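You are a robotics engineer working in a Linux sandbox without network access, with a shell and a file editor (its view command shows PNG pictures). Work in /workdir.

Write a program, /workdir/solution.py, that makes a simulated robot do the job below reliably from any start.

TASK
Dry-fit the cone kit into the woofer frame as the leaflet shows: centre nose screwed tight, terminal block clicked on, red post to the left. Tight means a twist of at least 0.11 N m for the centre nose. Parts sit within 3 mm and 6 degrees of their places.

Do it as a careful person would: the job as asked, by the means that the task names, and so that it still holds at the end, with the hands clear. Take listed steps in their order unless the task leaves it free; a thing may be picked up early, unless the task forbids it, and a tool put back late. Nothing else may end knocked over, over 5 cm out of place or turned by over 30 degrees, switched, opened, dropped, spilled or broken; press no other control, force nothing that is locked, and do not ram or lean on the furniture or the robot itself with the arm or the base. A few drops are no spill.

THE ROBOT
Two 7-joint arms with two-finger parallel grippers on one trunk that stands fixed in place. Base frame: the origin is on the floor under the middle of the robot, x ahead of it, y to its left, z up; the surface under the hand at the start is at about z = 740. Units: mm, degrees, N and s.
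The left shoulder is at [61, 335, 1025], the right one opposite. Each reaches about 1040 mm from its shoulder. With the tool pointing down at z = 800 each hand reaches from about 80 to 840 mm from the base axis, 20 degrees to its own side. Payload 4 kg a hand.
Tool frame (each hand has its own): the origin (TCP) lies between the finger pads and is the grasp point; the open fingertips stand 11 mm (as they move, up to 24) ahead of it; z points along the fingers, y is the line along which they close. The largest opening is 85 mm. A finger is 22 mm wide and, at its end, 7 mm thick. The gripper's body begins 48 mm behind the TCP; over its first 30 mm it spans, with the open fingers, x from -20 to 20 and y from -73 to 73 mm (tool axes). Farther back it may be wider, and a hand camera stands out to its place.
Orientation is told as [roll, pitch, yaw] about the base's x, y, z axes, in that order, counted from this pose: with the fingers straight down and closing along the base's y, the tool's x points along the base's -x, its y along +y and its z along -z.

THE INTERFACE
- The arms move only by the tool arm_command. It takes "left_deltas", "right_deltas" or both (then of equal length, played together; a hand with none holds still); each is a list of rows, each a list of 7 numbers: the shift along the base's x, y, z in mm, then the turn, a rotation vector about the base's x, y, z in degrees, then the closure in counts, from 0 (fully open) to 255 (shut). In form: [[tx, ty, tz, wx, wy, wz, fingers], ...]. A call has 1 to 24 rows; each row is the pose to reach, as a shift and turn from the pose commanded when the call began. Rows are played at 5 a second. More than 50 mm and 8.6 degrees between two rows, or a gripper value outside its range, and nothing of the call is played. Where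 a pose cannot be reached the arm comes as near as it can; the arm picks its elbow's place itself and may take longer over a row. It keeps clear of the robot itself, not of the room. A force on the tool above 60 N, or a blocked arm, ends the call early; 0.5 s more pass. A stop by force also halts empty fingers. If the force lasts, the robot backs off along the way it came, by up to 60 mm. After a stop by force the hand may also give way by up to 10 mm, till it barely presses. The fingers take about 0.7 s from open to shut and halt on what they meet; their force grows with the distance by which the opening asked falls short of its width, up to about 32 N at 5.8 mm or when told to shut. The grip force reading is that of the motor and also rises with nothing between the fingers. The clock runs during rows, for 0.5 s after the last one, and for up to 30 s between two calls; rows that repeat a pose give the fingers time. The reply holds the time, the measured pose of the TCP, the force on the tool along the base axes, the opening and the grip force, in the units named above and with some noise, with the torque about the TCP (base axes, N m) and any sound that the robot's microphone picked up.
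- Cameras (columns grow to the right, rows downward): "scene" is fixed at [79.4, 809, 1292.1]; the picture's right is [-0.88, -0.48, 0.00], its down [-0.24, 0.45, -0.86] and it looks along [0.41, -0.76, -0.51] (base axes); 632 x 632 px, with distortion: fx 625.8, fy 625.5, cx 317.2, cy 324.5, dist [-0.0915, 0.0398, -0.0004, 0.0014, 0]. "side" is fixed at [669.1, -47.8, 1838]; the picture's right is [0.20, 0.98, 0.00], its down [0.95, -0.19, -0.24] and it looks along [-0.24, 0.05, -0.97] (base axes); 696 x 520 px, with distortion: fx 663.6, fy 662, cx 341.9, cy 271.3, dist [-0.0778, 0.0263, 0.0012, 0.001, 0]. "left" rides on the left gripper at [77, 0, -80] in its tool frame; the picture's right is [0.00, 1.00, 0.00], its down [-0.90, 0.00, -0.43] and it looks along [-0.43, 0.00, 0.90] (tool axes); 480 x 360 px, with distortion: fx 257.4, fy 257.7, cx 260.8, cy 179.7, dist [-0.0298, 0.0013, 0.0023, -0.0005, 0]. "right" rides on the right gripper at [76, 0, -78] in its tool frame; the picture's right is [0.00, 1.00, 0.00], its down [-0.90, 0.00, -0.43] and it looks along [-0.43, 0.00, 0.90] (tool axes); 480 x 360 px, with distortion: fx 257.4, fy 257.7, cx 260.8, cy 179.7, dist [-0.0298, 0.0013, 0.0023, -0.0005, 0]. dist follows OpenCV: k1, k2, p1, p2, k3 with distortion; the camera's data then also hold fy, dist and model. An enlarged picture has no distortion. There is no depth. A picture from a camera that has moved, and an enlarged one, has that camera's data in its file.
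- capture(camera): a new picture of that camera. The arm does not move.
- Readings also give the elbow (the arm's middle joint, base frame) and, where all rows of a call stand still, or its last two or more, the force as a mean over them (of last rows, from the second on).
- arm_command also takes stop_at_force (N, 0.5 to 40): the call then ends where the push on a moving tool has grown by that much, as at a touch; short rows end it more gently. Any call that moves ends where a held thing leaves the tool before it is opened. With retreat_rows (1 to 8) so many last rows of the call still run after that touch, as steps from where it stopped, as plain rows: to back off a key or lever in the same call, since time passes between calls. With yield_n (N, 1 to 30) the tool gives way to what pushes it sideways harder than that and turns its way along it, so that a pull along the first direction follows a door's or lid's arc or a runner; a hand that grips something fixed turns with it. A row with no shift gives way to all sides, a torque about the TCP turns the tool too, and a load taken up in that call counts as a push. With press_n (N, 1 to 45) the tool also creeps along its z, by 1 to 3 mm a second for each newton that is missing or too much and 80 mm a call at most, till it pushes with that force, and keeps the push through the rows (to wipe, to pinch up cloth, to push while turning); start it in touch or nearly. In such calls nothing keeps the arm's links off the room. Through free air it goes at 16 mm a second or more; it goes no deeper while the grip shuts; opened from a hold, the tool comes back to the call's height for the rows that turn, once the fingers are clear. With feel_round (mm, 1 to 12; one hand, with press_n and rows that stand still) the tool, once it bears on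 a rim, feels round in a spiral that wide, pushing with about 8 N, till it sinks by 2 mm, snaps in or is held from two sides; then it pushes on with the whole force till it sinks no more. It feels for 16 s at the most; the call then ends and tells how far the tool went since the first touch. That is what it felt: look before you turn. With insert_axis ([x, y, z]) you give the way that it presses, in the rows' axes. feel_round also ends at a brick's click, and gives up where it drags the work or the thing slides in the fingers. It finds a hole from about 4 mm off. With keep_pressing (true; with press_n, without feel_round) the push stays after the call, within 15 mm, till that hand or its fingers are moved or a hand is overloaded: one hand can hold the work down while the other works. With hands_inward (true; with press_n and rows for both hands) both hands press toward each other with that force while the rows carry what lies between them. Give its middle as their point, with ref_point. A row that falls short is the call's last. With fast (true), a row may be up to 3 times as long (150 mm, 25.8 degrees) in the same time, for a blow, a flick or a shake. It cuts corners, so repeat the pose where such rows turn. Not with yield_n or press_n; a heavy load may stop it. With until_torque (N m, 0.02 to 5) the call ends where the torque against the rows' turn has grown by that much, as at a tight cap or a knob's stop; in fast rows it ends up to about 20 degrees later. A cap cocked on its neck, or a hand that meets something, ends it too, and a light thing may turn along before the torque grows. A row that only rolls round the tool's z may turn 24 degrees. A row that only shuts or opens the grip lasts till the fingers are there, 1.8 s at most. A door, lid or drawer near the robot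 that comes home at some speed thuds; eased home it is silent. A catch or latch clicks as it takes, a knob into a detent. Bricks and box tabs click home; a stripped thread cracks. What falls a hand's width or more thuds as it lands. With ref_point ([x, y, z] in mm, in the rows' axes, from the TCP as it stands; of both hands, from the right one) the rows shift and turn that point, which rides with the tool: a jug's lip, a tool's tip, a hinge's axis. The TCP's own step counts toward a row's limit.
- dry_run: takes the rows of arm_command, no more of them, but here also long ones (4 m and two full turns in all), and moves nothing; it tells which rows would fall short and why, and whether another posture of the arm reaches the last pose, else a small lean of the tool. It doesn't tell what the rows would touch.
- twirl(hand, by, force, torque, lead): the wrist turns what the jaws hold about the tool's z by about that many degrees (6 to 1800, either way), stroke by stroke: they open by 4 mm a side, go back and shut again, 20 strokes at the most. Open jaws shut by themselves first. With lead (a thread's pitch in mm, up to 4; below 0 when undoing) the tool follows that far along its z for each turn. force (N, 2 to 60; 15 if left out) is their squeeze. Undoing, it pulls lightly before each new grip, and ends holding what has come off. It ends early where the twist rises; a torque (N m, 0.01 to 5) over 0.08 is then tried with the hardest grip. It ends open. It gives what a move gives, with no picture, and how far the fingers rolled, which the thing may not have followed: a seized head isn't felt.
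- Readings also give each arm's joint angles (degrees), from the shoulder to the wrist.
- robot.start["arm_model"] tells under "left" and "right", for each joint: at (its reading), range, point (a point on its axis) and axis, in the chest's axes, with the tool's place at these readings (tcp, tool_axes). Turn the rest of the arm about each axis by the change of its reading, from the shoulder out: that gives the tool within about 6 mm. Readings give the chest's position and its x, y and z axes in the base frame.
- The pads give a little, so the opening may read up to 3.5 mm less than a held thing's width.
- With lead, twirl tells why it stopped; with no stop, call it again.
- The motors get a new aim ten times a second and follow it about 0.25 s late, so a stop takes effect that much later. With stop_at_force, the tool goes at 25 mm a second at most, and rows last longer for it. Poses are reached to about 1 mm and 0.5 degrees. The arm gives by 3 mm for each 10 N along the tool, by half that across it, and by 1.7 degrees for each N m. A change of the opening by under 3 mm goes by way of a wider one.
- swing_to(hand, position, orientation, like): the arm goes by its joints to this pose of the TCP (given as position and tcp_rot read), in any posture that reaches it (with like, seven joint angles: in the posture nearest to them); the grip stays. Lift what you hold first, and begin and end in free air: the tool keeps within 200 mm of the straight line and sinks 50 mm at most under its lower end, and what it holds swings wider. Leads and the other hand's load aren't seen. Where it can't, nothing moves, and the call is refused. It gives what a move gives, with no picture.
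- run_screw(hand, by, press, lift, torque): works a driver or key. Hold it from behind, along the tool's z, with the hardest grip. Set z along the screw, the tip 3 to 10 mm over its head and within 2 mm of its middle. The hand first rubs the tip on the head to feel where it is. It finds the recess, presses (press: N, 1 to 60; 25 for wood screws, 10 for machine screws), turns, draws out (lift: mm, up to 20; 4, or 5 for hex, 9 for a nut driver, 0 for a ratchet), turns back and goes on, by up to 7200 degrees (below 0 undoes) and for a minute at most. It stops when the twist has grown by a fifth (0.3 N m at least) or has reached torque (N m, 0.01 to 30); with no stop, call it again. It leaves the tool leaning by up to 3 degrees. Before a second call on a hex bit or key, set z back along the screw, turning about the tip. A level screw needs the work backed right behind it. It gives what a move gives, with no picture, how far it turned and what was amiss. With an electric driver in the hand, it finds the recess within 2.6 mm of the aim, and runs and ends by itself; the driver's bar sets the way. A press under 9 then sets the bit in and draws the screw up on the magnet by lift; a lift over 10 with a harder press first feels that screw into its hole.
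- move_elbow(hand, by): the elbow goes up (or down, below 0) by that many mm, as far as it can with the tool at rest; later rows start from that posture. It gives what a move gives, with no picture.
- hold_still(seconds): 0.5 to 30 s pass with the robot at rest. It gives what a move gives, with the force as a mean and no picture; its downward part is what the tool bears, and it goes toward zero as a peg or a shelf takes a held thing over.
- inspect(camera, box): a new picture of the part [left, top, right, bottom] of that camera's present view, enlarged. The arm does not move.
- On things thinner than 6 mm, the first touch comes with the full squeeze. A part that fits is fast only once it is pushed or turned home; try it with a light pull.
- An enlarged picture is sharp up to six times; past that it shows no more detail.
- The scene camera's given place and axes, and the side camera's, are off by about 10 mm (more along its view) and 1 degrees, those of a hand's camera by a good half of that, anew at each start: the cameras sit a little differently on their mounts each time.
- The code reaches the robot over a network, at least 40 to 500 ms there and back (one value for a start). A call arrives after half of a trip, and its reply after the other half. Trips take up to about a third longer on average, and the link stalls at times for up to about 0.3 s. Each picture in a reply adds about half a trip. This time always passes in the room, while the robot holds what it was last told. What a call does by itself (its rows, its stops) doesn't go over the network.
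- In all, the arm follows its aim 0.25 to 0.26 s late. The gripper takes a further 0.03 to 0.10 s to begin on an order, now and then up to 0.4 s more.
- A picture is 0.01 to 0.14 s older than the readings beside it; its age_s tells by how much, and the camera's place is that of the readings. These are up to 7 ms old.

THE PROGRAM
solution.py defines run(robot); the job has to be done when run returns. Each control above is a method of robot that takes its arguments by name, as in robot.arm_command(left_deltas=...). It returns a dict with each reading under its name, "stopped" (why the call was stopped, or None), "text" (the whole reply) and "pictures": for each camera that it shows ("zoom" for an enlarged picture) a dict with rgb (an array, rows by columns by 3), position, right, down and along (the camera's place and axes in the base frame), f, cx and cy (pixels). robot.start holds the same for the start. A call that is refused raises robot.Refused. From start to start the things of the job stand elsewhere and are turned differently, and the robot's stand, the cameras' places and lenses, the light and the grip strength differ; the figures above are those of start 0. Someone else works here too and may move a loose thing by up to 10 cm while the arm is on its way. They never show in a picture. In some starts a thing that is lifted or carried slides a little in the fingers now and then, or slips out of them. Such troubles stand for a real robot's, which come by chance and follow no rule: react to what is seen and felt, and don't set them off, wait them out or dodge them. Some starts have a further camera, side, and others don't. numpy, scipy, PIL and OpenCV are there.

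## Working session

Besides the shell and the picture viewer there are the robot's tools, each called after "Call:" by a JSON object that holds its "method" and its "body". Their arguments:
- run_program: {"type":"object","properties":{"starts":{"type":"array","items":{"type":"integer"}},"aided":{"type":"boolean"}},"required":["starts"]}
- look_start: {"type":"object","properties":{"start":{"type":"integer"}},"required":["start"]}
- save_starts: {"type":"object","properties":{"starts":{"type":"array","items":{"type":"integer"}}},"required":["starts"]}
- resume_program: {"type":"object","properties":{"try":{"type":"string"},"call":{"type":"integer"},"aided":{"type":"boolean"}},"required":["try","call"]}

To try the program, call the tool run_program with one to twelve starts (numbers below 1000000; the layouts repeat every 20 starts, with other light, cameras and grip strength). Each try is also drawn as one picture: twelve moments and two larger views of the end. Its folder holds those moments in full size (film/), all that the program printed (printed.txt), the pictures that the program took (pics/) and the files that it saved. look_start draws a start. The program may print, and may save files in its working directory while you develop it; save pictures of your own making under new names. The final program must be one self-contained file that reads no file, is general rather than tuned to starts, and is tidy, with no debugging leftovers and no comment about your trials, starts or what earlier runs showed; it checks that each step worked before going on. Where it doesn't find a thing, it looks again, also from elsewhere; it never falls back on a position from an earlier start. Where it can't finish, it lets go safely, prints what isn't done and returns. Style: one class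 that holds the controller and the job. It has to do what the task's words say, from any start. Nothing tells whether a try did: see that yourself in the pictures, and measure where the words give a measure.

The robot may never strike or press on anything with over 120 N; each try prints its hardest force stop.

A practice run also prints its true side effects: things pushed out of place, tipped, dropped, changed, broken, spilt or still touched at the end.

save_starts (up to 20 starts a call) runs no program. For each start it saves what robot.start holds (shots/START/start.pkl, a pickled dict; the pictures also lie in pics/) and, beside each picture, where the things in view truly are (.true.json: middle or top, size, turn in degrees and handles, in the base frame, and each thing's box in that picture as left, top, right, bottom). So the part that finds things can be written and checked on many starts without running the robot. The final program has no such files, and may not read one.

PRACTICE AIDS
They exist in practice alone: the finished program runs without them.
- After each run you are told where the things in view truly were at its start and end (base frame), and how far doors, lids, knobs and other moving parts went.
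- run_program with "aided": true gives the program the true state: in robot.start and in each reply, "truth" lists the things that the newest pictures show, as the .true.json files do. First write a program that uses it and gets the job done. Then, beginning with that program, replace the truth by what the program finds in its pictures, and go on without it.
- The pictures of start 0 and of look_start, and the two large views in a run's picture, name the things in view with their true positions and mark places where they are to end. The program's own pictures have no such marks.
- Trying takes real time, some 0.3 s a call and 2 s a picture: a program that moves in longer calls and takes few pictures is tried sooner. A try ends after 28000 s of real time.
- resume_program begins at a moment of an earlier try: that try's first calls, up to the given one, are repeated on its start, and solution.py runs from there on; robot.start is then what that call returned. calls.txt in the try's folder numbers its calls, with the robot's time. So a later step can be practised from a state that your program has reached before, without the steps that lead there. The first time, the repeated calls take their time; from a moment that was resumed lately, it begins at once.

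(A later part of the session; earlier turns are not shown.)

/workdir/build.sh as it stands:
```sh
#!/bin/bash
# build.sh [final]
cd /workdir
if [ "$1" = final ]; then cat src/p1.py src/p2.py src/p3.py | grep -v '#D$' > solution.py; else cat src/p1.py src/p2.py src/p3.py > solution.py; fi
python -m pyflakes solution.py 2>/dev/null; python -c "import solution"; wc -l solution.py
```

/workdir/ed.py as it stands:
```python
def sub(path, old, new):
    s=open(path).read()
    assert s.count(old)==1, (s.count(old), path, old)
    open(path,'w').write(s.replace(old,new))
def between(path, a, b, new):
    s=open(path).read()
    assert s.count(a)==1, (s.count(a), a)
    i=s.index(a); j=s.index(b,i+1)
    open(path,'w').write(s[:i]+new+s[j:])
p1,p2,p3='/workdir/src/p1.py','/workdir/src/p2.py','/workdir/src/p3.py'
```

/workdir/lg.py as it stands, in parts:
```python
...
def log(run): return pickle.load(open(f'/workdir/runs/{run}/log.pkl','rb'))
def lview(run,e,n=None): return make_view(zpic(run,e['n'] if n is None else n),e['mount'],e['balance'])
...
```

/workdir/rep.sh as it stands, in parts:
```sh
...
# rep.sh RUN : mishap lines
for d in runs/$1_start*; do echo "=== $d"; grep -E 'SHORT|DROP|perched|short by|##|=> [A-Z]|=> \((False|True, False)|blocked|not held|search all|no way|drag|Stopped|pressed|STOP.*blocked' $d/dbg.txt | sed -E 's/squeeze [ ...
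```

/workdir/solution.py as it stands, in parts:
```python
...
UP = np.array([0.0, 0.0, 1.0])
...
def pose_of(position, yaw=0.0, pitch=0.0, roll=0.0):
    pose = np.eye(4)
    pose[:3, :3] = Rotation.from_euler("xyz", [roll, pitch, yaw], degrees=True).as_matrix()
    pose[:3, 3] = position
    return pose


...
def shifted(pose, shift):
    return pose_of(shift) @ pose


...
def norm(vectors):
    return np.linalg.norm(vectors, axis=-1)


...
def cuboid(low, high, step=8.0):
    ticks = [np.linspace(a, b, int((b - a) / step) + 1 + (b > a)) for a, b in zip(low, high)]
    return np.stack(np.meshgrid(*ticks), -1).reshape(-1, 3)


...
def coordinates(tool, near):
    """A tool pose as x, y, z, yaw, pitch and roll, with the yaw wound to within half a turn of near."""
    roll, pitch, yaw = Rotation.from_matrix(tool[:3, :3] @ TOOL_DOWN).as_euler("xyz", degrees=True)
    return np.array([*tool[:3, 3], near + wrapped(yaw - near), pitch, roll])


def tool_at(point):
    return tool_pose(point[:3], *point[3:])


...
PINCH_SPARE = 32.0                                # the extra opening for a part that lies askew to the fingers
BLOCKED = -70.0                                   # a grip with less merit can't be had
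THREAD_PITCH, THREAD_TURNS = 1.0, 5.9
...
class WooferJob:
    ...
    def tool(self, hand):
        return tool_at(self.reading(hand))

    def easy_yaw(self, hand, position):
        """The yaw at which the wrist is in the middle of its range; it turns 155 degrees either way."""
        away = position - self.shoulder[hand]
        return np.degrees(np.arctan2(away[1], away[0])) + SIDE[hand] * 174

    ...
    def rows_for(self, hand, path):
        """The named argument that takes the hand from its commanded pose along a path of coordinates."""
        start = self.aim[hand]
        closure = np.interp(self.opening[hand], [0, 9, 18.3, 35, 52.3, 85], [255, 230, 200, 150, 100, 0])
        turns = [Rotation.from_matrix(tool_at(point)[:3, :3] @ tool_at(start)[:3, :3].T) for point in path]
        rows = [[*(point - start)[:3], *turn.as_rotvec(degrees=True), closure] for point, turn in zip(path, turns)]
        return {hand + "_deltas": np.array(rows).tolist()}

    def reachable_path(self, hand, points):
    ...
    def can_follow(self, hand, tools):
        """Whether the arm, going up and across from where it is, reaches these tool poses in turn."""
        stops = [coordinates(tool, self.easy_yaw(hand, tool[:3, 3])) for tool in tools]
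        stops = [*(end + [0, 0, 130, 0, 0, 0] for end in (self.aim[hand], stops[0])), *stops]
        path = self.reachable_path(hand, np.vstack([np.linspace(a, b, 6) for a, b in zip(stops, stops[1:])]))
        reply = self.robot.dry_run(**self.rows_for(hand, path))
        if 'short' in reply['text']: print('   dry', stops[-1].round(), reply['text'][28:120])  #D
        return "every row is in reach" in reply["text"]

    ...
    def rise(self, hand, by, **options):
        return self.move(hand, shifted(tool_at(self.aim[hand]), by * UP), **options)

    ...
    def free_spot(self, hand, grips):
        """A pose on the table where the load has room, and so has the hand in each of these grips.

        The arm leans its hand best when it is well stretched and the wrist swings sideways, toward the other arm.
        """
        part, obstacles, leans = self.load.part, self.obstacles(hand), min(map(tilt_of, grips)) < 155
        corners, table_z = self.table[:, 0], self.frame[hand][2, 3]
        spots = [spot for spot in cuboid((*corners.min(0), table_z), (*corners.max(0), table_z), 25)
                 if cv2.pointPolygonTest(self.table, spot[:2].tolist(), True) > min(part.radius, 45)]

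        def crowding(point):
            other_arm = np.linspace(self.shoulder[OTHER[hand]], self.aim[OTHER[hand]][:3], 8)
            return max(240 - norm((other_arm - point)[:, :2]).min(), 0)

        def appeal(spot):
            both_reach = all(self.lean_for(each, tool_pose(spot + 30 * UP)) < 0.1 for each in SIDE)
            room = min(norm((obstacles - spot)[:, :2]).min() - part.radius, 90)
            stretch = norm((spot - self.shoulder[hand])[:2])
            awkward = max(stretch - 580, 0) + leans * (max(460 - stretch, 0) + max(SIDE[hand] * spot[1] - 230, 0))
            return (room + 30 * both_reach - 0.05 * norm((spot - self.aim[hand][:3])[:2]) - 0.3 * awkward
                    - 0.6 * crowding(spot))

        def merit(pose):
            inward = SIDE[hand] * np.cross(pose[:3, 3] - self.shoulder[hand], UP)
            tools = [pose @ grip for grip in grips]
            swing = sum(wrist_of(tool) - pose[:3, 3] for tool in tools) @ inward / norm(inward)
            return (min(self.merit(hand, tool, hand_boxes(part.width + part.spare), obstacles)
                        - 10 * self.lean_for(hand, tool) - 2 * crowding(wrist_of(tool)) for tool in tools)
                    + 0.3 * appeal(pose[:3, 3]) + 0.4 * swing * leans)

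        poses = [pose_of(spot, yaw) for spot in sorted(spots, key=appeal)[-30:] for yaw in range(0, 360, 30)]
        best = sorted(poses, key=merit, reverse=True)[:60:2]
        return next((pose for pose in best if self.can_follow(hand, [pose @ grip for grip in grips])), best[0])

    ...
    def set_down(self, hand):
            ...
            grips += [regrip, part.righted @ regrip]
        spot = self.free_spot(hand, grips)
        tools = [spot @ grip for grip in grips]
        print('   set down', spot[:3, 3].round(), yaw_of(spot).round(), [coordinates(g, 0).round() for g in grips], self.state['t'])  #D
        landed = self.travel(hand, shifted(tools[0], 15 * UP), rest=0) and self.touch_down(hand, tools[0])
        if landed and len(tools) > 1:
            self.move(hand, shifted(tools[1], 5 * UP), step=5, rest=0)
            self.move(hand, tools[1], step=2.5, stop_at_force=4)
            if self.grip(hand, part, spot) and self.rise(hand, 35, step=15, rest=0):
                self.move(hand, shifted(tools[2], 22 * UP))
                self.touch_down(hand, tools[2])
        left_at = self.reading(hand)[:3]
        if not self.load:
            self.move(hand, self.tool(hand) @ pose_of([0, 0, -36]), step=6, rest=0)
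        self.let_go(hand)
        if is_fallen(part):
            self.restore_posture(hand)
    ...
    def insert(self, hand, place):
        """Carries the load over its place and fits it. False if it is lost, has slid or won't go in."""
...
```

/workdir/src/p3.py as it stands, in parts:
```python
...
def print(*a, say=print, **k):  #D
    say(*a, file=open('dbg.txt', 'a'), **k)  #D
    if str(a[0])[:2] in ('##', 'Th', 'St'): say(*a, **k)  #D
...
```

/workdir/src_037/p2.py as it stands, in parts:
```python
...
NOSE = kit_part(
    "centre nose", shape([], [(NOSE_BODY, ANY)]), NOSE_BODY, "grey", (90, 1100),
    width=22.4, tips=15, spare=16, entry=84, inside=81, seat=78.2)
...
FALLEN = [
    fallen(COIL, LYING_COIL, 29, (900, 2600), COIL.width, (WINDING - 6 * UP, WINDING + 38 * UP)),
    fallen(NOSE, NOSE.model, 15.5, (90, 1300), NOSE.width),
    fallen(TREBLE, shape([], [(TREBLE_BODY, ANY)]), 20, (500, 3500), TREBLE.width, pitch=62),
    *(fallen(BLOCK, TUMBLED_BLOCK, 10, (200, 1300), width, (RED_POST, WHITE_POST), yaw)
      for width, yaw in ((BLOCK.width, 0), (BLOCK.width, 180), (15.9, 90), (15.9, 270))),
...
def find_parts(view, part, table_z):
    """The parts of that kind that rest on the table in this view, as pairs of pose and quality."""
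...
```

Call:
{"method": "run_program", "body": {"starts": [406,401,407,411], "aided": true}}

```text
start 406: the program ran to its end; ended at 854 s after 452 calls; force stops 0; side effects: none; picture: runs/041_start406/film.png
truly, at the start (base frame, mm): voice coil middle [361.0, 161.0, 769.0], turned -124.0 degrees; spider ring middle [267.0, 259.0, 746.0], turned 145.0 degrees; woofer cone middle [479.0, 318.0, 755.0], turned -149.0 degrees; treble cone middle [496.0, -221.0, 750.0], turned -135.0 degrees; gasket arc middle [309.0, -172.0, 745.0], turned 67.0 degrees; gasket arc middle [236.0, -103.0, 745.0], turned -86.0 degrees; gasket arc middle [444.0, -120.0, 745.0], turned -26.0 degrees; gasket arc middle [329.0, -295.0, 745.0], turned -111.0 degrees; centre nose middle [563.0, -269.0, 760.0], turned 155.0 degrees; terminal block middle [614.0, -260.0, 750.0], turned 38.0 degrees; woofer frame middle [416.0, 10.0, 782.0], turned -90.0 degrees; leaflet middle [759.0, 39.0, 873.0], turned -86.0 degrees
truly, at the end (base frame, mm): voice coil middle [380.0, 189.0, 769.0], turned -59.0 degrees; spider ring middle [267.0, 259.0, 746.0], turned 145.0 degrees; woofer cone middle [479.0, 318.0, 755.0], turned -149.0 degrees; treble cone middle [484.0, -264.0, 750.0], turned 61.0 degrees; gasket arc middle [309.0, -172.0, 745.0], turned 67.0 degrees; gasket arc middle [236.0, -103.0, 745.0], turned -86.0 degrees; gasket arc middle [444.0, -120.0, 745.0], turned -26.0 degrees; gasket arc middle [329.0, -295.0, 745.0], turned -111.0 degrees; centre nose middle [557.0, -169.0, 760.0], turned -142.0 degrees; terminal block middle [558.0, 122.0, 750.0], turned 60.0 degrees; round grille middle [410.0, 570.0, 744.0], turned -90.0 degrees; bezel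 ring middle [310.0, 570.0, 755.0], turned -90.0 degrees; torn driver middle [510.0, 570.0, 754.0], turned -90.0 degrees; driver middle [390.0, 670.0, 754.0], turned -90.0 degrees
## FAILED division by zero

start 401: the program ran to its end; ended at 922 s after 509 calls; force stops 0; side effects: none; picture: runs/041_start401/film.png
truly, at the start (base frame, mm): voice coil middle [317.0, 32.0, 769.0], turned -172.0 degrees; spider ring middle [316.0, 366.0, 746.0], turned -149.0 degrees; woofer cone middle [546.0, 275.0, 755.0], turned -111.0 degrees; treble cone middle [577.0, -84.0, 750.0], turned -76.0 degrees; gasket arc middle [436.0, -374.0, 745.0], turned 78.0 degrees; gasket arc middle [365.0, -259.0, 745.0], turned -159.0 degrees; gasket arc middle [544.0, -337.0, 745.0], turned -86.0 degrees; gasket arc middle [484.0, -95.0, 745.0], turned -129.0 degrees; centre nose middle [684.0, -200.0, 760.0], turned -164.0 degrees; terminal block middle [712.0, -281.0, 750.0], turned -27.0 degrees; woofer frame middle [466.0, 60.0, 782.0], turned -90.0 degrees; leaflet middle [761.0, 116.0, 873.0], turned -92.0 degrees
truly, at the end (base frame, mm): voice coil middle [334.0, 206.0, 769.0], turned 83.0 degrees; spider ring middle [316.0, 366.0, 746.0], turned -149.0 degrees; woofer cone middle [546.0, 275.0, 755.0], turned -111.0 degrees; treble cone middle [354.0, 6.0, 750.0], turned 45.0 degrees; gasket arc middle [436.0, -374.0, 745.0], turned 78.0 degrees; gasket arc middle [365.0, -259.0, 745.0], turned -159.0 degrees; gasket arc middle [544.0, -337.0, 745.0], turned -86.0 degrees; gasket arc middle [484.0, -95.0, 745.0], turned -129.0 degrees; centre nose middle [502.0, -195.0, 760.0], turned -167.0 degrees; terminal block middle [353.0, -70.0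, 750.0], turned 30.0 degrees; bezel ring middle [360.0, 620.0, 755.0], turned -90.0 degrees; round grille middle [460.0, 620.0, 744.0], turned -90.0 degrees; torn driver middle [560.0, 620.0, 754.0], turned -90.0 degrees; woofer frame middle [466.0, 60.0, 782.0], turned -90.0 degrees
## FAILED division by zero

start 407: the program ran to its end; ended at 767 s after 393 calls; force stops 0; side effects: none; picture: runs/041_start407/film.png
truly, at the start (base frame, mm): voice coil middle [536.0, 89.0, 769.0], turned 59.0 degrees; spider ring middle [399.0, 273.0, 746.0], turned -167.0 degrees; woofer cone middle [561.0, 291.0, 755.0], turned 56.0 degrees; treble cone middle [457.0, -219.0, 750.0], turned -96.0 degrees; gasket arc middle [317.0, -14.0, 745.0], turned -62.0 degrees; gasket arc middle [389.0, -449.0, 745.0], turned -96.0 degrees; gasket arc middle [661.0, -311.0, 745.0], turned -38.0 degrees; gasket arc middle [312.0, -137.0, 745.0], turned -119.0 degrees; centre nose middle [636.0, -179.0, 760.0], turned -34.0 degrees; terminal block middle [443.0, -367.0, 750.0], turned -144.0 degrees; woofer frame middle [467.0, -40.0, 782.0], turned -90.0 degrees
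truly, at the end (base frame, mm): voice coil middle [446.0, 140.0, 769.0], turned -22.0 degrees; spider ring middle [399.0, 273.0, 746.0], turned -167.0 degrees; woofer cone middle [561.0, 291.0, 755.0], turned 56.0 degrees; treble cone middle [485.0, -252.0, 750.0], turned 118.0 degrees; gasket arc middle [317.0, -14.0, 745.0], turned -62.0 degrees; gasket arc middle [389.0, -449.0, 745.0], turned -96.0 degrees; gasket arc middle [661.0, -311.0, 745.0], turned -38.0 degrees; gasket arc middle [312.0, -137.0, 745.0], turned -119.0 degrees; centre nose middle [624.0, -208.0, 760.0], turned -8.0 degrees; terminal block middle [356.0, 93.0, 750.0], turned 90.0 degrees; bezel ring middle [360.0, 520.0, 755.0], turned -90.0 degrees; round grille middle [460.0, 520.0, 744.0], turned -90.0 degrees; torn driver middle [560.0, 520.0, 754.0], turned -90.0 degrees; driver middle [440.0, 620.0, 754.0], turned -90.0 degrees
## FAILED division by zero

start 411: the program ran to its end; ended at 1003 s after 479 calls; force stops 0; side effects: wf terminal on the floor; picture: runs/041_start411/film.png
truly, at the start (base frame, mm): voice coil middle [412.0, 182.0, 769.0], turned -105.0 degrees; spider ring middle [339.0, 481.0, 746.0], turned 157.0 degrees; woofer cone middle [542.0, 311.0, 755.0], turned 62.0 degrees; treble cone middle [598.0, -122.0, 750.0], turned 82.0 degrees; gasket arc middle [312.0, 226.0, 745.0], turned 113.0 degrees; gasket arc middle [304.0, -159.0, 745.0], turned -89.0 degrees; gasket arc middle [477.0, -245.0, 745.0], turned -52.0 degrees; gasket arc middle [454.0, -135.0, 745.0], turned 144.0 degrees; centre nose middle [527.0, -54.0, 760.0], turned -27.0 degrees; terminal block middle [552.0, -188.0, 750.0], turned 23.0 degrees; woofer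 frame middle [466.0, 60.0, 782.0], turned -90.0 degrees; leaflet middle [795.0, 120.0, 873.0], turned -93.0 degrees; torn driver middle [560.0, 620.0, 754.0], turned -90.0 degrees; round grille middle [460.0, 620.0, 744.0], turned -90.0 degrees; bezel ring middle [360.0, 620.0, 755.0], turned -90.0 degrees
truly, at the end (base frame, mm): voice coil middle [406.0, 244.0, 769.0], turned 150.0 degrees; spider ring middle [339.0, 481.0, 746.0], turned 157.0 degrees; woofer cone middle [542.0, 311.0, 755.0], turned 62.0 degrees; treble cone middle [584.0, -87.0, 750.0], turned -57.0 degrees; gasket arc middle [312.0, 226.0, 745.0], turned 113.0 degrees; gasket arc middle [304.0, -159.0, 745.0], turned -89.0 degrees; gasket arc middle [477.0, -245.0, 745.0], turned -52.0 degrees; gasket arc middle [454.0, -135.0, 745.0], turned 144.0 degrees; centre nose middle [476.0, -92.0, 760.0], turned -42.0 degrees; terminal block middle [284.0, 8.0, 8.0], turned 32.0 degrees; bezel ring middle [360.0, 620.0, 755.0], turned -90.0 degrees; round grille middle [460.0, 620.0, 744.0], turned -90.0 degrees; torn driver middle [560.0, 620.0, 754.0], turned -90.0 degrees; driver middle [440.0, 720.0, 754.0], turned -90.0 degrees; woofer frame middle [466.0, 60.0, 782.0], turned -90.0 degrees
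## FAILED the terminal block was not found
## FAILED division by zero
```

```bash
cd /workdir; for d in runs/041*; do echo == $d; grep -E 'dry|SHORT| T |drag' $d/dbg.txt | sed -E 's/squeeze [0-9. ]+//; s/ +/ /g; s/row [0-9, ]+ \(//' | cut -c1-100 | awk '/dry/{n++; if(n>1) next} !/dry/{if(n>1) print "  (" n " dry)"; n=0} {print}'; done
```

```text
== runs/041_start401
 T dropped 120.2 [('termin', 523, -193, 750, -131, 180)]
 dry [ 500. -189. 761. -240. 55. -0.] row 6: joint 6,
  (2 dry)
 T turned 216.7 [('termin', 331, -98, 748, 59, 90)]
 T turned 288.9 [('termin', 332, -99, 750, -120, 0)]
 T END 292.9 [('termin', 332, -99, 750, -120, 0)]
 dry [ 530. -198. 810. -255. 45. 0.] row 5: joint 6, 7 at its end (1 is a
  (13 dry)
 T dropped 331.8 [('voice ', 313, 166, 753, 94, 90)]
 dry [325. 194. 783. 240. 55. 0.] row 5: joint 6, 7 at its 
  (15 dry)
 T turned 399.6 [('voice ', 335, 206, 769, 156, 0)]
 T END 403.2 [('voice ', 335, 206, 769, 156, 0)]
 T dropped 442.3 [('centre', 464, -254, 752, 48, 90)]
 dry [ 524. -187. 770. -240. 55. -0.] row 6: joint 6,
  (16 dry)
 T turned 531.3 [('centre', 502, -195, 760, -167, 0)]
 T END 534.9 [('centre', 502, -195, 760, -167, 0)]
 dry [ 355. -73. 810. -240. 45. 0.] row 6: joint 6, 7 at its end (1 is at the shoulder)
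  (26 dry)
 T dropped 576.5 [('termin', 372, -10, 748, 107, 90)]
 dry [ 338. -53. 773. -210. -22. 0.] row 5: joint 6, 
  (24 dry)
 T turned 657.2 [('termin', 353, -70, 750, 30, 0)]
 T END 661.5 [('termin', 353, -70, 750, 30, 0)]
 T dropped 698.1 [('voice ', 312, 234, 753, 128, 90)]
 dry [325. 194. 783. 240. 55. 0.] row 6: joint 6, 7 at its end
  (3 dry)
 SHORT left 756.1 [324. 198. 805. 210. 40. -0.] [ 2. 1. 0. -0. -15. -0.] row 3: the arm would meet t
 SHORT left 757.3 [324. 198. 805. 210. 40. -0.] [ 2. 1. 28. -0. -15. -0.] row 2: the arm would meet 
 T turned 774.1 [('voice ', 339, 225, 753, -57, 90)]
 dry [332. 206. 792. 240. -22. 0.] row 6: joint 6, 7 at its end (1 is at the should
  (3 dry)
 T turned 848.8 [('voice ', 334, 206, 769, 83, 0)]
 T END 852.4 [('voice ', 334, 206, 769, 83, 0)]
 dry [580. 152. 810. 240. 45. 0.] row 6: joint 6, 7 at its end (1 is at th
  (2 dry)
 T dropped 891.8 [('treble', 354, 6, 750, 45, 0)]
 T END 900.9 [('treble', 354, 6, 750, 45, 0)]
== runs/041_start406
 dry [ 583. -122. 810. -240. 45. 0.] row 6: joint 7 at its end (1 is at the 
  (12 dry)
 SHORT right 108.2 [ 244. 50. 807. -539. 46. -17.] [ 2. 1. 4. -360. -5. 2.] row 6: joint 6, 7 at its
 T dropped 112.6 [('termin', 265, 51, 750, -114, 0)]
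 SHORT right 125.9 [ 244. 50. 933. -263. 23. -9.] [ -1. 0. -12. -54. 5. -2.] row 10: the arm would m
 SHORT right 126.7 [ 244. 50. 932. -264. 23. -9.] [ -1. 1. -35. -137. 12. -5.] row 1: the arm would 
 SHORT right 127.5 [ 244. 50. 932. -264. 23. -9.] [ -1. 1. -59. -152. 13. -5.] row 1: the arm would 
 T END 127.5 [('termin', 265, 51, 750, -114, 0)]
 T dropped 171.9 [('voice ', 517, 114, 753, -23, 90)]
 dry [369. 172. 792. 210. -22. 0.] row 18: the arm would meet the robot's body; short by 5.0 mm and 
 T turned 251.2 [('voice ', 393, 197, 769, -61, 0)]
 T END 254.4 [('voice ', 393, 197, 769, -61, 0)]
 T dropped 289.3 [('centre', 587, -116, 752, 26, 90)]
 dry [ 583. -133. 770. -270. 55. 0.] row 6: joint 6,
  (3 dry)
 T turned 361.8 [('centre', 557, -169, 760, -142, 0)]
 T END 365.0 [('centre', 557, -169, 760, -142, 0)]
 T dropped 399.5 [('termin', 237, 149, 748, 137, 90)]
 dry [231. 90. 764. 210. 55. -0.] row 24: the arm would meet the robot's body; short by 3.0 mm and 1
 SHORT left 463.7 [231. 66. 777. 210. 55. -0.] [-0. -0. 19. -0. 0. -0.] row 5: the arm would meet th
 T turned 481.7 [('termin', 222, 63, 748, -46, 90)]
 dry [231. 90. 764. 210. 55. -0.] row 24: the arm would meet the robot's body; short by 3.0 mm and 1
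 SHORT left 531.0 [231. 65. 778. 210. 55. 0.] [ 0. -0. 21. 0. -0. 0.] row 5: the arm would meet the 
 SHORT left 533.2 [225. 62. 783. 210. 55. 0.] [ 19. 12. -16. 0. -0. 0.] row 3: the arm would meet th
 T turned 547.9 [('termin', 227, 58, 748, 121, 90)]
 dry [231. 90. 764. 210. 55. -0.] row 24: the arm would meet the robot's body; short by 3.0 mm and 1
 SHORT left 597.9 [230. 65. 779. 210. 55. -0.] [-0. -0. 21. -1. -0. -0.] row 5: the arm would meet t
 T turned 615.7 [('termin', 223, 62, 748, -63, 90)]
 T turned 628.6 [('termin', 215, 3, 748, -64, 90)]
 dry [231. 90. 764. 210. 55. -0.] row 6: joint 6, 7 at its end
  (8 dry)
 T turned 688.1 [('termin', 558, 122, 750, 60, 0)]
 T END 691.3 [('termin', 558, 122, 750, 60, 0)]
 dry [486. 146. 810. 240. 45. 0.] row 6: joint 6, 7 at its end (1 is at th
  (3 dry)
 T dropped 724.7 [('voice ', 281, 123, 753, 140, 90)]
 dry [260. 117. 783. 210. 55. -0.] row 24: the arm would meet the robot's body; short by 4.0 mm and 
  (5 dry)
 SHORT left 780.5 [384. 191. 804. 210. 45. -0.] [ 2. 1. -1. -0. -10. -0.] row 4: the arm would meet 
 SHORT left 781.5 [384. 191. 804. 210. 45. -0.] [ 3. 1. 27. -0. -10. -0.] row 2: the arm would meet 
 T turned 797.6 [('voice ', 380, 189, 769, -59, 0)]
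 T END 800.9 [('voice ', 380, 189, 769, -59, 0)]
 T dropped 835.1 [('treble', 484, -264, 750, 61, 0)]
 T END 846.9 [('treble', 484, -264, 750, 61, 0)]
== runs/041_start407
 dry [ 550. -179. 810. -240. 45. 0.] row 6: joint 6, 7 at its end (1 is at t
  (4 dry)
 T dropped 107.4 [('termin', 287, 69, 748, 106, 90)]
 dry [ 338. 93. 764. -180. 55. -0.] row 6: joint 6,
  (5 dry)
 T turned 198.2 [('termin', 351, 67, 750, -60, 0)]
 T END 203.2 [('termin', 351, 67, 750, -60, 0)]
 dry [ 550. -179. 810. -255. 45. -0.] row 14: joint 7 at its end (1 is at the shoulder); short by 1.
 T dropped 235.1 [('voice ', 585, 33, 753, -165, 90)]
 drag voice coil right 249.6 [586. 31.] [583. 42. 766. -75. -30. 0.] -7
 SHORT right 273.7 [546. 146. 845. -81. -24. 12.] [ 4. -9. -20. 1. -1. -1.] row 8: the arm would mee
 SHORT right 275.5 [546. 147. 851. -81. -23. 12.] [ 0. 0. -229. -0. -29. 3.] row 1: the arm would me
 T turned 349.8 [('voice ', 447, 140, 769, -23, 0)]
 T END 353.3 [('voice ', 447, 140, 769, -23, 0)]
 T dropped 389.1 [('centre', 585, -147, 752, 27, 90)]
 T turned 468.4 [('centre', 624, -208, 760, -8, 0)]
 T END 471.7 [('centre', 624, -208, 760, -8, 0)]
 dry [ 550. -179. 810. -240. 45. 0.] row 5: joint 6, 7 at its end (1 is a
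  (15 dry)
 T dropped 509.0 [('termin', 360, 86, 748, 132, 90)]
 T turned 584.4 [('termin', 356, 93, 750, 90, 0)]
 T END 589.5 [('termin', 356, 93, 750, 90, 0)]
 T dropped 626.1 [('voice ', 446, 161, 753, 130, 90)]
 T turned 702.8 [('voice ', 446, 140, 769, -22, 0)]
 T END 706.2 [('voice ', 446, 140, 769, -22, 0)]
 T dropped 739.9 [('treble', 485, -252, 750, 118, 0)]
 T END 752.0 [('treble', 485, -252, 750, 118, 0)]
== runs/041_start411
 T dropped 114.7 [('termin', 332, -21, 748, -67, 90)]
 dry [ 325. -36. 764. -210. 55. -0.] row 5: joint
  (8 dry)
 T turned 200.0 [('termin', 310, -21, 750, -178, 0)]
 T turned 269.9 [('termin', 339, -44, 748, 60, 90)]
 T turned 341.7 [('termin', 336, -43, 750, -120, 0)]
 T END 345.9 [('termin', 336, -43, 750, -120, 0)]
 T dropped 385.4 [('voice ', 401, 237, 753, -11, 90)]
 T turned 463.8 [('voice ', 382, 244, 769, -137, 0)]
 T END 467.1 [('voice ', 382, 244, 769, -137, 0)]
 T dropped 505.8 [('centre', 374, 300, 752, 137, 90)]
 T turned 596.7 [('centre', 476, -92, 760, -42, 0)]
 T END 602.2 [('centre', 476, -92, 760, -42, 0)]
 dry [314. 30. 810. 210. 45. 0.] row 5: joint 6, 7 at its end (1 is at
  (18 dry)
 T dropped 642.7 [('termin', 284, 8, 8, 32, 90)]
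 T dropped 863.2 [('voice ', 425, 229, 753, -18, 90)]
 T turned 943.4 [('voice ', 406, 244, 769, 150, 0)]
 T END 946.7 [('voice ', 406, 244, 769, 150, 0)]
 T dropped 983.5 [('treble', 584, -87, 750, -57, 0)]
 T END 995.6 [('treble', 584, -87, 750, -57, 0)]
```

```bash
cd /workdir; cat > /tmp/e.py <<'EOF'
import sys; sys.path.insert(0,'/workdir')
from ed import *
sub(p3,'''        turns = [Rotation.from_matrix(tool_at(point)[:3, :3] @ tool_at(start)[:3, :3].T) for point in path]
        rows = [[*(point - start)[:3], *turn.as_rotvec(degrees=True), closure] for point, turn in zip(path, turns)]
        return {hand + "_deltas": np.array(rows).tolist()}
''','''        rows, before = [], np.zeros(3)
        for point in path:
            turn = Rotation.from_matrix(tool_at(point)[:3, :3] @ tool_at(start)[:3, :3].T).as_rotvec(degrees=True)
            before = turn * (1 - 360 / norm(turn)) if norm(turn - before) > 180 else turn
            rows.append([*(point - start)[:3], *before, closure])
        return {hand + "_deltas": np.array(rows).tolist()}
''')
sub(p3,'''        """Whether the arm, going up and across from where it is, reaches these tool poses in turn."""
        stops = [coordinates(tool, self.easy_yaw(hand, tool[:3, 3])) for tool in tools]
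        stops = [*(end + [0, 0, 130, 0, 0, 0] for end in (self.aim[hand], stops[0])), *stops]
''','''        """Whether the arm, going up and across from where it is, can hover over these tool poses in turn."""
        stops = [coordinates(shifted(tool, HOVER * UP), self.easy_yaw(hand, tool[:3, 3])) for tool in tools]
        stops = [*(np.array([*end[:2], stops[0][2] + 100, *end[3:]]) for end in (self.aim[hand], stops[0])), *stops]
''')
sub(p3,'self.rise(hand, 35, step=15, rest=0)','self.rise(hand, HOVER, step=15, rest=0)')
sub(p3,'''BLOCKED = -70.0 ''','''HOVER = 35.0                                      # how high a fallen part is lifted to swing it upright
BLOCKED = -70.0 ''')
between(p3,'        spots = [spot for spot in cuboid((*corners.min(0)','        def crowding(point):','''
        def inset(spot):
            return cv2.pointPolygonTest(self.table, spot[:2].tolist(), True)

''')
sub(p3,'''                    - 0.6 * crowding(spot))
''','''                    - 0.6 * crowding(spot) + 0.5 * min(inset(spot), 80))
''')
sub(p3,'''        poses = [pose_of(spot, yaw) for spot in sorted''','''        spots = cuboid((*corners.min(0), table_z), (*corners.max(0), table_z), 25)
        spots = [spot for spot in spots if inset(spot) > min(part.radius, 45)]
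        poses = [pose_of(spot, yaw) for spot in sorted''')
EOF
python /tmp/e.py; ./build.sh; cat src/x_drop.py >> solution.py
```

```text
1701 solution.py
```

Call:
{"method": "run_program", "body": {"starts": [406,401,402,415], "aided": true}}

```text
start 406: the program ran to its end; ended at 771 s after 382 calls; force stops 0; side effects: none; picture: runs/042_start406/film.png
truly, at the start (base frame, mm): voice coil middle [361.0, 161.0, 769.0], turned -124.0 degrees; spider ring middle [267.0, 259.0, 746.0], turned 145.0 degrees; woofer cone middle [479.0, 318.0, 755.0], turned -149.0 degrees; treble cone middle [496.0, -221.0, 750.0], turned -135.0 degrees; gasket arc middle [309.0, -172.0, 745.0], turned 67.0 degrees; gasket arc middle [236.0, -103.0, 745.0], turned -86.0 degrees; gasket arc middle [444.0, -120.0, 745.0], turned -26.0 degrees; gasket arc middle [329.0, -295.0, 745.0], turned -111.0 degrees; centre nose middle [563.0, -269.0, 760.0], turned 155.0 degrees; terminal block middle [614.0, -260.0, 750.0], turned 38.0 degrees; woofer frame middle [416.0, 10.0, 782.0], turned -90.0 degrees; leaflet middle [759.0, 39.0, 873.0], turned -86.0 degrees
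truly, at the end (base frame, mm): voice coil middle [283.0, 118.0, 769.0], turned 90.0 degrees; spider ring middle [267.0, 259.0, 746.0], turned 145.0 degrees; woofer cone middle [479.0, 318.0, 755.0], turned -149.0 degrees; treble cone middle [508.0, -239.0, 750.0], turned 56.0 degrees; gasket arc middle [309.0, -172.0, 745.0], turned 67.0 degrees; gasket arc middle [236.0, -103.0, 745.0], turned -86.0 degrees; gasket arc middle [444.0, -120.0, 745.0], turned -26.0 degrees; gasket arc middle [329.0, -295.0, 745.0], turned -111.0 degrees; centre nose middle [388.0, -192.0, 760.0], turned 21.0 degrees; terminal block middle [583.0, -149.0, 750.0], turned 0.0 degrees; round grille middle [410.0, 570.0, 744.0], turned -90.0 degrees; bezel ring middle [310.0, 570.0, 755.0], turned -90.0 degrees; torn driver middle [510.0, 570.0, 754.0], turned -90.0 degrees; driver middle [390.0, 670.0, 754.0], turned -90.0 degrees
## FAILED division by zero

start 401: the program ran to its end; ended at 751 s after 342 calls; force stops 0; side effects: none; picture: runs/042_start401/film.png
truly, at the start (base frame, mm): voice coil middle [317.0, 32.0, 769.0], turned -172.0 degrees; spider ring middle [316.0, 366.0, 746.0], turned -149.0 degrees; woofer cone middle [546.0, 275.0, 755.0], turned -111.0 degrees; treble cone middle [577.0, -84.0, 750.0], turned -76.0 degrees; gasket arc middle [436.0, -374.0, 745.0], turned 78.0 degrees; gasket arc middle [365.0, -259.0, 745.0], turned -159.0 degrees; gasket arc middle [544.0, -337.0, 745.0], turned -86.0 degrees; gasket arc middle [484.0, -95.0, 745.0], turned -129.0 degrees; centre nose middle [684.0, -200.0, 760.0], turned -164.0 degrees; terminal block middle [712.0, -281.0, 750.0], turned -27.0 degrees; woofer frame middle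 [466.0, 60.0, 782.0], turned -90.0 degrees; leaflet middle [761.0, 116.0, 873.0], turned -92.0 degrees
truly, at the end (base frame, mm): voice coil middle [346.0, -70.0, 769.0], turned 133.0 degrees; spider ring middle [316.0, 366.0, 746.0], turned -149.0 degrees; woofer cone middle [546.0, 275.0, 755.0], turned -111.0 degrees; treble cone middle [597.0, -145.0, 750.0], turned 40.0 degrees; gasket arc middle [436.0, -374.0, 745.0], turned 78.0 degrees; gasket arc middle [365.0, -259.0, 745.0], turned -159.0 degrees; gasket arc middle [544.0, -337.0, 745.0], turned -86.0 degrees; gasket arc middle [484.0, -95.0, 745.0], turned -129.0 degrees; centre nose middle [635.0, -220.0, 760.0], turned 119.0 degrees; terminal block middle [516.0, -196.0, 750.0], turned 30.0 degrees; round grille middle [460.0, 620.0, 744.0], turned -90.0 degrees; torn driver middle [560.0, 620.0, 754.0], turned -90.0 degrees; woofer frame middle [466.0, 60.0, 782.0], turned -90.0 degrees
## FAILED division by zero

start 402: the program ran to its end; ended at 882 s after 360 calls; force stops 0; side effects: none; picture: runs/042_start402/film.png
truly, at the start (base frame, mm): voice coil middle [402.0, 173.0, 769.0], turned 53.0 degrees; spider ring middle [420.0, 269.0, 746.0], turned -99.0 degrees; woofer cone middle [613.0, 302.0, 755.0], turned -43.0 degrees; treble cone middle [549.0, -131.0, 750.0], turned -160.0 degrees; gasket arc middle [418.0, -334.0, 745.0], turned 95.0 degrees; gasket arc middle [672.0, -322.0, 745.0], turned -169.0 degrees; gasket arc middle [415.0, 19.0, 745.0], turned 83.0 degrees; gasket arc middle [465.0, -185.0, 745.0], turned -76.0 degrees; centre nose middle [731.0, -136.0, 760.0], turned -140.0 degrees; terminal block middle [677.0, -113.0, 750.0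], turned 132.0 degrees; woofer frame middle [566.0, 60.0, 782.0], turned -90.0 degrees
truly, at the end (base frame, mm): voice coil middle [478.0, 198.0, 769.0], turned -139.0 degrees; spider ring middle [426.0, 268.0, 746.0], turned -99.0 degrees; woofer cone middle [613.0, 302.0, 755.0], turned -43.0 degrees; treble cone middle [475.0, 14.0, 750.0], turned 25.0 degrees; gasket arc middle [418.0, -334.0, 745.0], turned 95.0 degrees; gasket arc middle [672.0, -322.0, 745.0], turned -169.0 degrees; gasket arc middle [415.0, 19.0, 745.0], turned 83.0 degrees; gasket arc middle [465.0, -185.0, 745.0], turned -76.0 degrees; centre nose middle [480.0, -88.0, 760.0], turned -133.0 degrees; terminal block middle [648.0, -215.0, 750.0], turned -180.0 degrees; bezel ring middle [460.0, 620.0, 755.0], turned -90.0 degrees; round grille middle [560.0, 620.0, 744.0], turned -90.0 degrees; torn driver middle [660.0, 620.0, 754.0], turned -90.0 degrees; driver middle [540.0, 720.0, 754.0], turned -90.0 degrees
## FAILED division by zero

start 415: the program ran to its end; ended at 633 s after 297 calls; force stops 0; side effects: none; picture: runs/042_start415/film.png
truly, at the start (base frame, mm): voice coil middle [443.0, 105.0, 769.0], turned -135.0 degrees; spider ring middle [567.0, 84.0, 746.0], turned 145.0 degrees; woofer cone middle [493.0, 252.0, 755.0], turned 92.0 degrees; treble cone middle [614.0, -211.0, 750.0], turned -178.0 degrees; gasket arc middle [303.0, -224.0, 745.0], turned -58.0 degrees; gasket arc middle [373.0, -414.0, 745.0], turned -74.0 degrees; gasket arc middle [429.0, -288.0, 745.0], turned -167.0 degrees; gasket arc middle [578.0, -358.0, 745.0], turned -176.0 degrees; centre nose middle [423.0, -220.0, 760.0], turned 178.0 degrees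; terminal block middle [597.0, -305.0, 750.0], turned 12.0 degrees; woofer frame middle [467.0, -90.0, 782.0], turned -90.0 degrees; leaflet middle [761.0, -140.0, 873.0], turned -91.0 degrees
truly, at the end (base frame, mm): voice coil middle [460.0, 78.0, 769.0], turned -16.0 degrees; spider ring middle [567.0, 84.0, 746.0], turned 145.0 degrees; woofer cone middle [493.0, 252.0, 755.0], turned 92.0 degrees; treble cone middle [572.0, -258.0, 750.0], turned -60.0 degrees; gasket arc middle [302.0, -224.0, 745.0], turned -59.0 degrees; gasket arc middle [373.0, -414.0, 745.0], turned -74.0 degrees; gasket arc middle [432.0, -298.0, 745.0], turned -159.0 degrees; gasket arc middle [578.0, -358.0, 745.0], turned -176.0 degrees; centre nose middle [409.0, -279.0, 752.0], turned 74.0 degrees; terminal block middle [393.0, -217.0, 750.0], turned 60.0 degrees; bezel ring middle [360.0, 470.0, 755.0], turned -90.0 degrees; round grille middle [460.0, 470.0, 744.0], turned -90.0 degrees; torn driver middle [560.0, 470.0, 754.0], turned -90.0 degrees; driver middle [440.0, 570.0, 754.0], turned -90.0 degrees; woofer frame middle [467.0, -90.0, 782.0], turned -90.0 degrees
## FAILED division by zero
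```

```bash
cd /workdir; for d in runs/042*; do echo == $d; grep -E 'dry|SHORT| T [dt]|drag' $d/dbg.txt | sed -E 's/squeeze [0-9. ]+//; s/ +/ /g; s/row [0-9, ]+ \(//' | cut -c1-100 | awk '/dry/{n++; if(n>1) next} !/dry/{if(n>1) print "  (" n " dry)"; n=0} {print}'; done
```

```text
== runs/042_start401
 T dropped 120.9 [('termin', 580, -152, 748, -105, 90)]
 T turned 217.8 [('termin', 515, -196, 750, 30, 0)]
 T dropped 257.3 [('voice ', 319, -67, 753, -132, 90)]
 T turned 334.1 [('voice ', 347, -71, 769, 134, 0)]
 T dropped 378.7 [('centre', 634, -214, 752, 12, 90)]
 T turned 460.4 [('centre', 635, -220, 760, 119, 0)]
 T dropped 498.1 [('termin', 460, -232, 748, 175, 90)]
 T turned 578.6 [('termin', 516, -196, 750, 30, 0)]
 T dropped 616.3 [('voice ', 357, -83, 753, -146, 90)]
 T turned 690.7 [('voice ', 346, -70, 769, 133, 0)]
 T dropped 733.5 [('treble', 597, -145, 750, 40, 0)]
== runs/042_start402
 T dropped 139.7 [('termin', 651, -247, 748, -3, 90)]
 T turned 233.0 [('termin', 646, -240, 750, -180, 0)]
 T dropped 278.6 [('voice ', 441, 176, 753, -28, 90)]
 T turned 368.0 [('voice ', 478, 198, 769, 78, 0)]
 T dropped 416.3 [('centre', 703, -46, 752, 33, 90)]
 T turned 519.7 [('centre', 480, -88, 760, -133, 0)]
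 T dropped 577.2 [('termin', 651, -179, 748, -34, 90)]
 T turned 666.4 [('termin', 648, -215, 750, -180, 0)]
 T dropped 711.7 [('voice ', 474, 252, 753, -20, 90)]
 T turned 813.2 [('voice ', 478, 198, 769, -139, 0)]
 T dropped 858.2 [('treble', 475, 14, 750, 25, 0)]
== runs/042_start406
 T dropped 110.2 [('termin', 598, -180, 748, -114, 90)]
 T turned 203.7 [('termin', 584, -148, 750, 0, 0)]
 T dropped 239.9 [('voice ', 528, 130, 753, -7, 90)]
 SHORT left 298.7 [285. 116. 792. 210. 55. 0.] [ 0. -0. 15. 0. -0. 0.] row 7: the arm would meet the
 T turned 316.0 [('voice ', 288, 118, 769, 85, 0)]
 T dropped 354.2 [('centre', 425, -166, 752, -154, 90)]
 T turned 431.1 [('centre', 388, -192, 760, 21, 0)]
 T dropped 465.0 [('termin', 572, -123, 748, -134, 90)]
 T turned 513.4 [('termin', 581, -139, 748, 59, 90)]
 T turned 563.3 [('termin', 583, -147, 748, -179, 90)]
 T turned 631.6 [('termin', 583, -149, 750, 0, 0)]
 T dropped 660.6 [('voice ', 283, 118, 769, 90, 0)]
 T dropped 752.8 [('treble', 508, -239, 750, 56, 0)]
== runs/042_start415
 T dropped 88.3 [('termin', 520, -255, 750, 22, 0)]
 T dropped 123.2 [('voice ', 423, 31, 753, -23, 90)]
 T turned 200.3 [('voice ', 437, 77, 769, 157, 0)]
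 T dropped 240.1 [('centre', 341, -245, 752, -147, 90)]
 drag centre nose right 251.8 [ 343. -249.] [ 355. -253. 766. -16. 30. -0.] 2
 T dropped 325.1 [('termin', 517, -229, 748, 4, 90)]
 T turned 407.8 [('termin', 393, -217, 750, 60, 0)]
 T dropped 449.3 [('voice ', 403, -53, 753, -61, 90)]
 drag voice coil right 460.6 [401. -54.] [384. -54. 764. -0. -45. -0.] -7
 T turned 573.9 [('voice ', 460, 78, 769, -16, 0)]
 T dropped 614.0 [('treble', 572, -258, 750, -60, 0)]
```

```bash
cd /workdir; grep -A12 'T dropped 240' runs/042_start415/dbg.txt | sed -E 's/ +/ /g' | cut -c1-220; echo; grep -A14 'T dropped 465' runs/042_start406/dbg.txt | sed -E 's/ +/ /g' | cut -c1-200; cat t_v.py
```

```text
 squeeze 3.0 22.7 10.1 T dropped 240.1 [('centre', 341, -245, 752, -147, 90)]
 search centre nose [ 391. -217. 740.] 13 [(array([ 343., -249.]), 119, 1, 0.61)] #25
 drag centre nose right 251.8 [ 343. -249.] [ 355. -253. 766. -16. 30. -0.] 2
 in [-0. 0. -0.6] [-4.3, 47.5, -12.9, 106.9, -2.1, 54.3, 159.0] [367.4, -357.6, 1309.7] False
 out 22.7 [ 68.7 -19.1 2. ] [388.6, -367.6, 1286.9] False
 UNFLIP right 272.8 [-6.7, 48.0, -12.6, 77.6, -0.5, 83.5, 160.2]
 UNFLIPPED 250 281.2 [0.1, 12.6, -14.6, 86.3, 3.4, 81.4, 75.4] None
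 search centre nose [ 393. -264. 766.] 13 [] #26
 perched [(0.56, -1, 1, 86, 9), (0.36, -80, 4, 72, 13)] #28 []
 T END 295.5 [('centre', 409, -279, 752, 74, 90)]
terminal block right t 304.2 at [ 519. -255. 796. -248. 0. 0.] grip [ 0. 0. 28. 0. 0. 0.] room 16 15 plain look q0.98 [-1.2 0.5] #29
 squeeze 3.0 32.2 8.0 T dropped 325.1 [('termin', 517, -229, 748, 4, 90)]
 ELBOW right 327.3 [ 243.6 -36.9 1264.3] 44 [287.9, -106.6, 1298.3] [ 0.3 0.5 -0.1 0.1 0. -0.1] None

 squeeze 3.0 31.9 9.2 T dropped 465.0 [('termin', 572, -123, 748, -134, 90)]
 ELBOW right 467.3 [ 195.7 10. 1227.1] 68 [257.4, -70.4, 1285.2] [ 0.2 -0.6 0. -0.1 0.1 0. ] None
 search terminal block [ 584. -146. 740.] 13 [(array([ 572., -123.]), -41, 1, 0.72)] #31
 ELBOW right 480.1 [ 377.5 -383.1 1295.9] 68 [320.0, -312.7, 1352.8] [-0.4 0.2 0.2 -0.1 0.1 0.1] None
terminal block right t 485.5 at [ 572. -123. 791. -41. 0. 0.] grip [ 0. 0. 26. 0. 0. 0.] room 29 20 plain look q0.94 [0.4 0.7] #32
 squeeze 3.0 31.6 9.2 set down [ 584. -146. 740.] 90.0 [array([ 0., 0., 27., 0., 0., 0.]), array([19., 0., 22., 0., 55., 0.]), array([-10., 0., 33., 0., -22., 0.])] 489.7
 STOP right 500.9 [ 582.5 -142.5 871.8 -243.4 0. -0.2] 28.6 stopped in row 14 (right hand): the held thing left the tool; the commanded pose is now the measured one thud
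 UNFLIP right 502.7 [33.6, 43.3, 25.5, 78.6, -19.6, 62.2, -68.4]
 UNFLIPPED 250 513.4 [1.8, 12.7, -12.2, 86.0, 2.6, 81.8, 75.7] None
 T turned 513.4 [('termin', 581, -139, 748, 59, 90)]
 search terminal block [ 582. -142. 872.] 13 [(array([ 581., -139.]), 152, 1, 0.69)] #33
terminal block right t 523.4 at [ 581. -139. 791. -28. 0. 0.] grip [ 0. 0. 26. -180. 0. 0.] room 45 20 plain look q0.77 [0.8 0.4] #34
 squeeze 3.0 32.4 9.4 set down [ 584. -146. 740.] -90.0 [array([ -1., -0., 26., -180., 0., 0.]), array([ 9., -0., 25., -180., -22., 0.]), array([ -15., -0., 24., -180., 55., -0.])] 527.8
 down 546.6 [-0.7 -0.4 6.5 0.2 -0.1 0. ] [37.0, 53.2, 32.2, 83.3, -32.4, 53.0, -85.0] 32.4 stopped in row 6 (right hand): the force on the tool changed
 UNFLIP right 551.6 [38.5, 45.4, 35.5, 79.3, -27.5, 64.0, -88.6]
from lg import *
T=[]
for a in sys.argv[1:]:
    run,n=a.split(':'); n=int(n); L=log(run)
    e=min(L,key=lambda e:abs(e['n']-n)); v=lview(run,e,n)
    T.append(cv2.resize(draw(v,None,None,k=1.0,txt=a),(480,360),interpolation=cv2.INTER_AREA))
sheet(T,4 if len(T)>3 else len(T))
```

```bash
cd /workdir; cat lg.py; python t_v.py 042_start415:25 042_start415:26; cat > /tmp/t.py <<'EOF'
import sys; sys.path.insert(0,'/workdir')
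from lg import *
run='042_start415'; L=log(run)
e=min(L,key=lambda e:abs(e['n']-26)); v=lview(run,e,26)
for k in [NOSE]+[f for f in FALLEN if f.name==NOSE.name]:
    print([(p[:2,3].round(),round(q,2)) for p,q in find_parts(v,k,740.)])
EOF
python /tmp/t.py
```

```text
"""offline access to logged pictures: from lg import *"""
import json,glob,pickle,sys
exec(open('/workdir/src/p1.py').read()); exec(open('/workdir/src/p2.py').read()); exec(open('/workdir/src/p3.py').read())
np.set_printoptions(suppress=True,linewidth=200,precision=2)
def zooms(run): return sorted(glob.glob(f'/workdir/runs/{run}/pics/*_zoom.png'),key=lambda f:int(f.split('/')[-1].split('_')[0]))
def zpic(run,n):
    f=zooms(run)[n]; d=json.load(open(f[:-4]+'.json')); d['rgb']=cv2.imread(f)[...,::-1].copy(); return d
def log(run): return pickle.load(open(f'/workdir/runs/{run}/log.pkl','rb'))
def lview(run,e,n=None): return make_view(zpic(run,e['n'] if n is None else n),e['mount'],e['balance'])
def job(e):
    j=WooferJob.__new__(WooferJob); h=e['hand']; j.hand=h
    j.tool=lambda hand:e['tool']; j.state={h+'_width':e['width']}; j.frame={'left':e['frame'],'right':e['frame']}
    j.load=e["load"] and thing(KIT[e["load"][0]],e["load"][1])
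    j.fitted=[thing(KIT[a],b) for a,b in e["fitted"]]
    return j
def draw(view,model,pose,k=1.3,reach=.6,hidden=None,txt=''):
    im=cv2.resize(np.clip(view.image,0,255).astype(np.uint8)[...,::-1],None,fx=k,fy=k,interpolation=cv2.INTER_CUBIC).copy()
    m=match_edges(view,model,pose,reach,hidden) if model is not None else None
    if m is not None:
        u=project(view,apply(pose,m.points)); g=abs(((u-m.pixels)*m.normals).sum(1))
        for p,ok in zip(u,m.found&(g<max(.8,.35*pixels_per_mm(view,pose[:3,3])))):
            cv2.circle(im,tuple(np.round(((p+.5)*k-.5)*16).astype(int)),14,(0,255,0) if ok else (0,0,255),-1,shift=4)
    cv2.putText(im,txt,(3,14),0,.5,(255,255,0),1)
    return im
def crop(im,view,point,half,k=1.3,out=400):
    c=project(view,point)*k; r=int(half*pixels_per_mm(view,point)*k)
    return cv2.resize(cv2.getRectSubPix(im,(2*r,2*r),tuple(map(float,c))),(out,out),interpolation=cv2.INTER_CUBIC)
def sheet(T,cols,out='/workdir/pics/m1.png'):
    h=max(t.shape[0] for t in T); w=max(t.shape[1] for t in T)
    T=[cv2.copyMakeBorder(t,0,h-t.shape[0],0,w-t.shape[1],0) for t in T]
    while len(T)%cols: T.append(np.zeros_like(T[0]))
    cv2.imwrite(out,np.vstack([np.hstack(T[i:i+cols]) for i in range(0,len(T),cols)]))
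```

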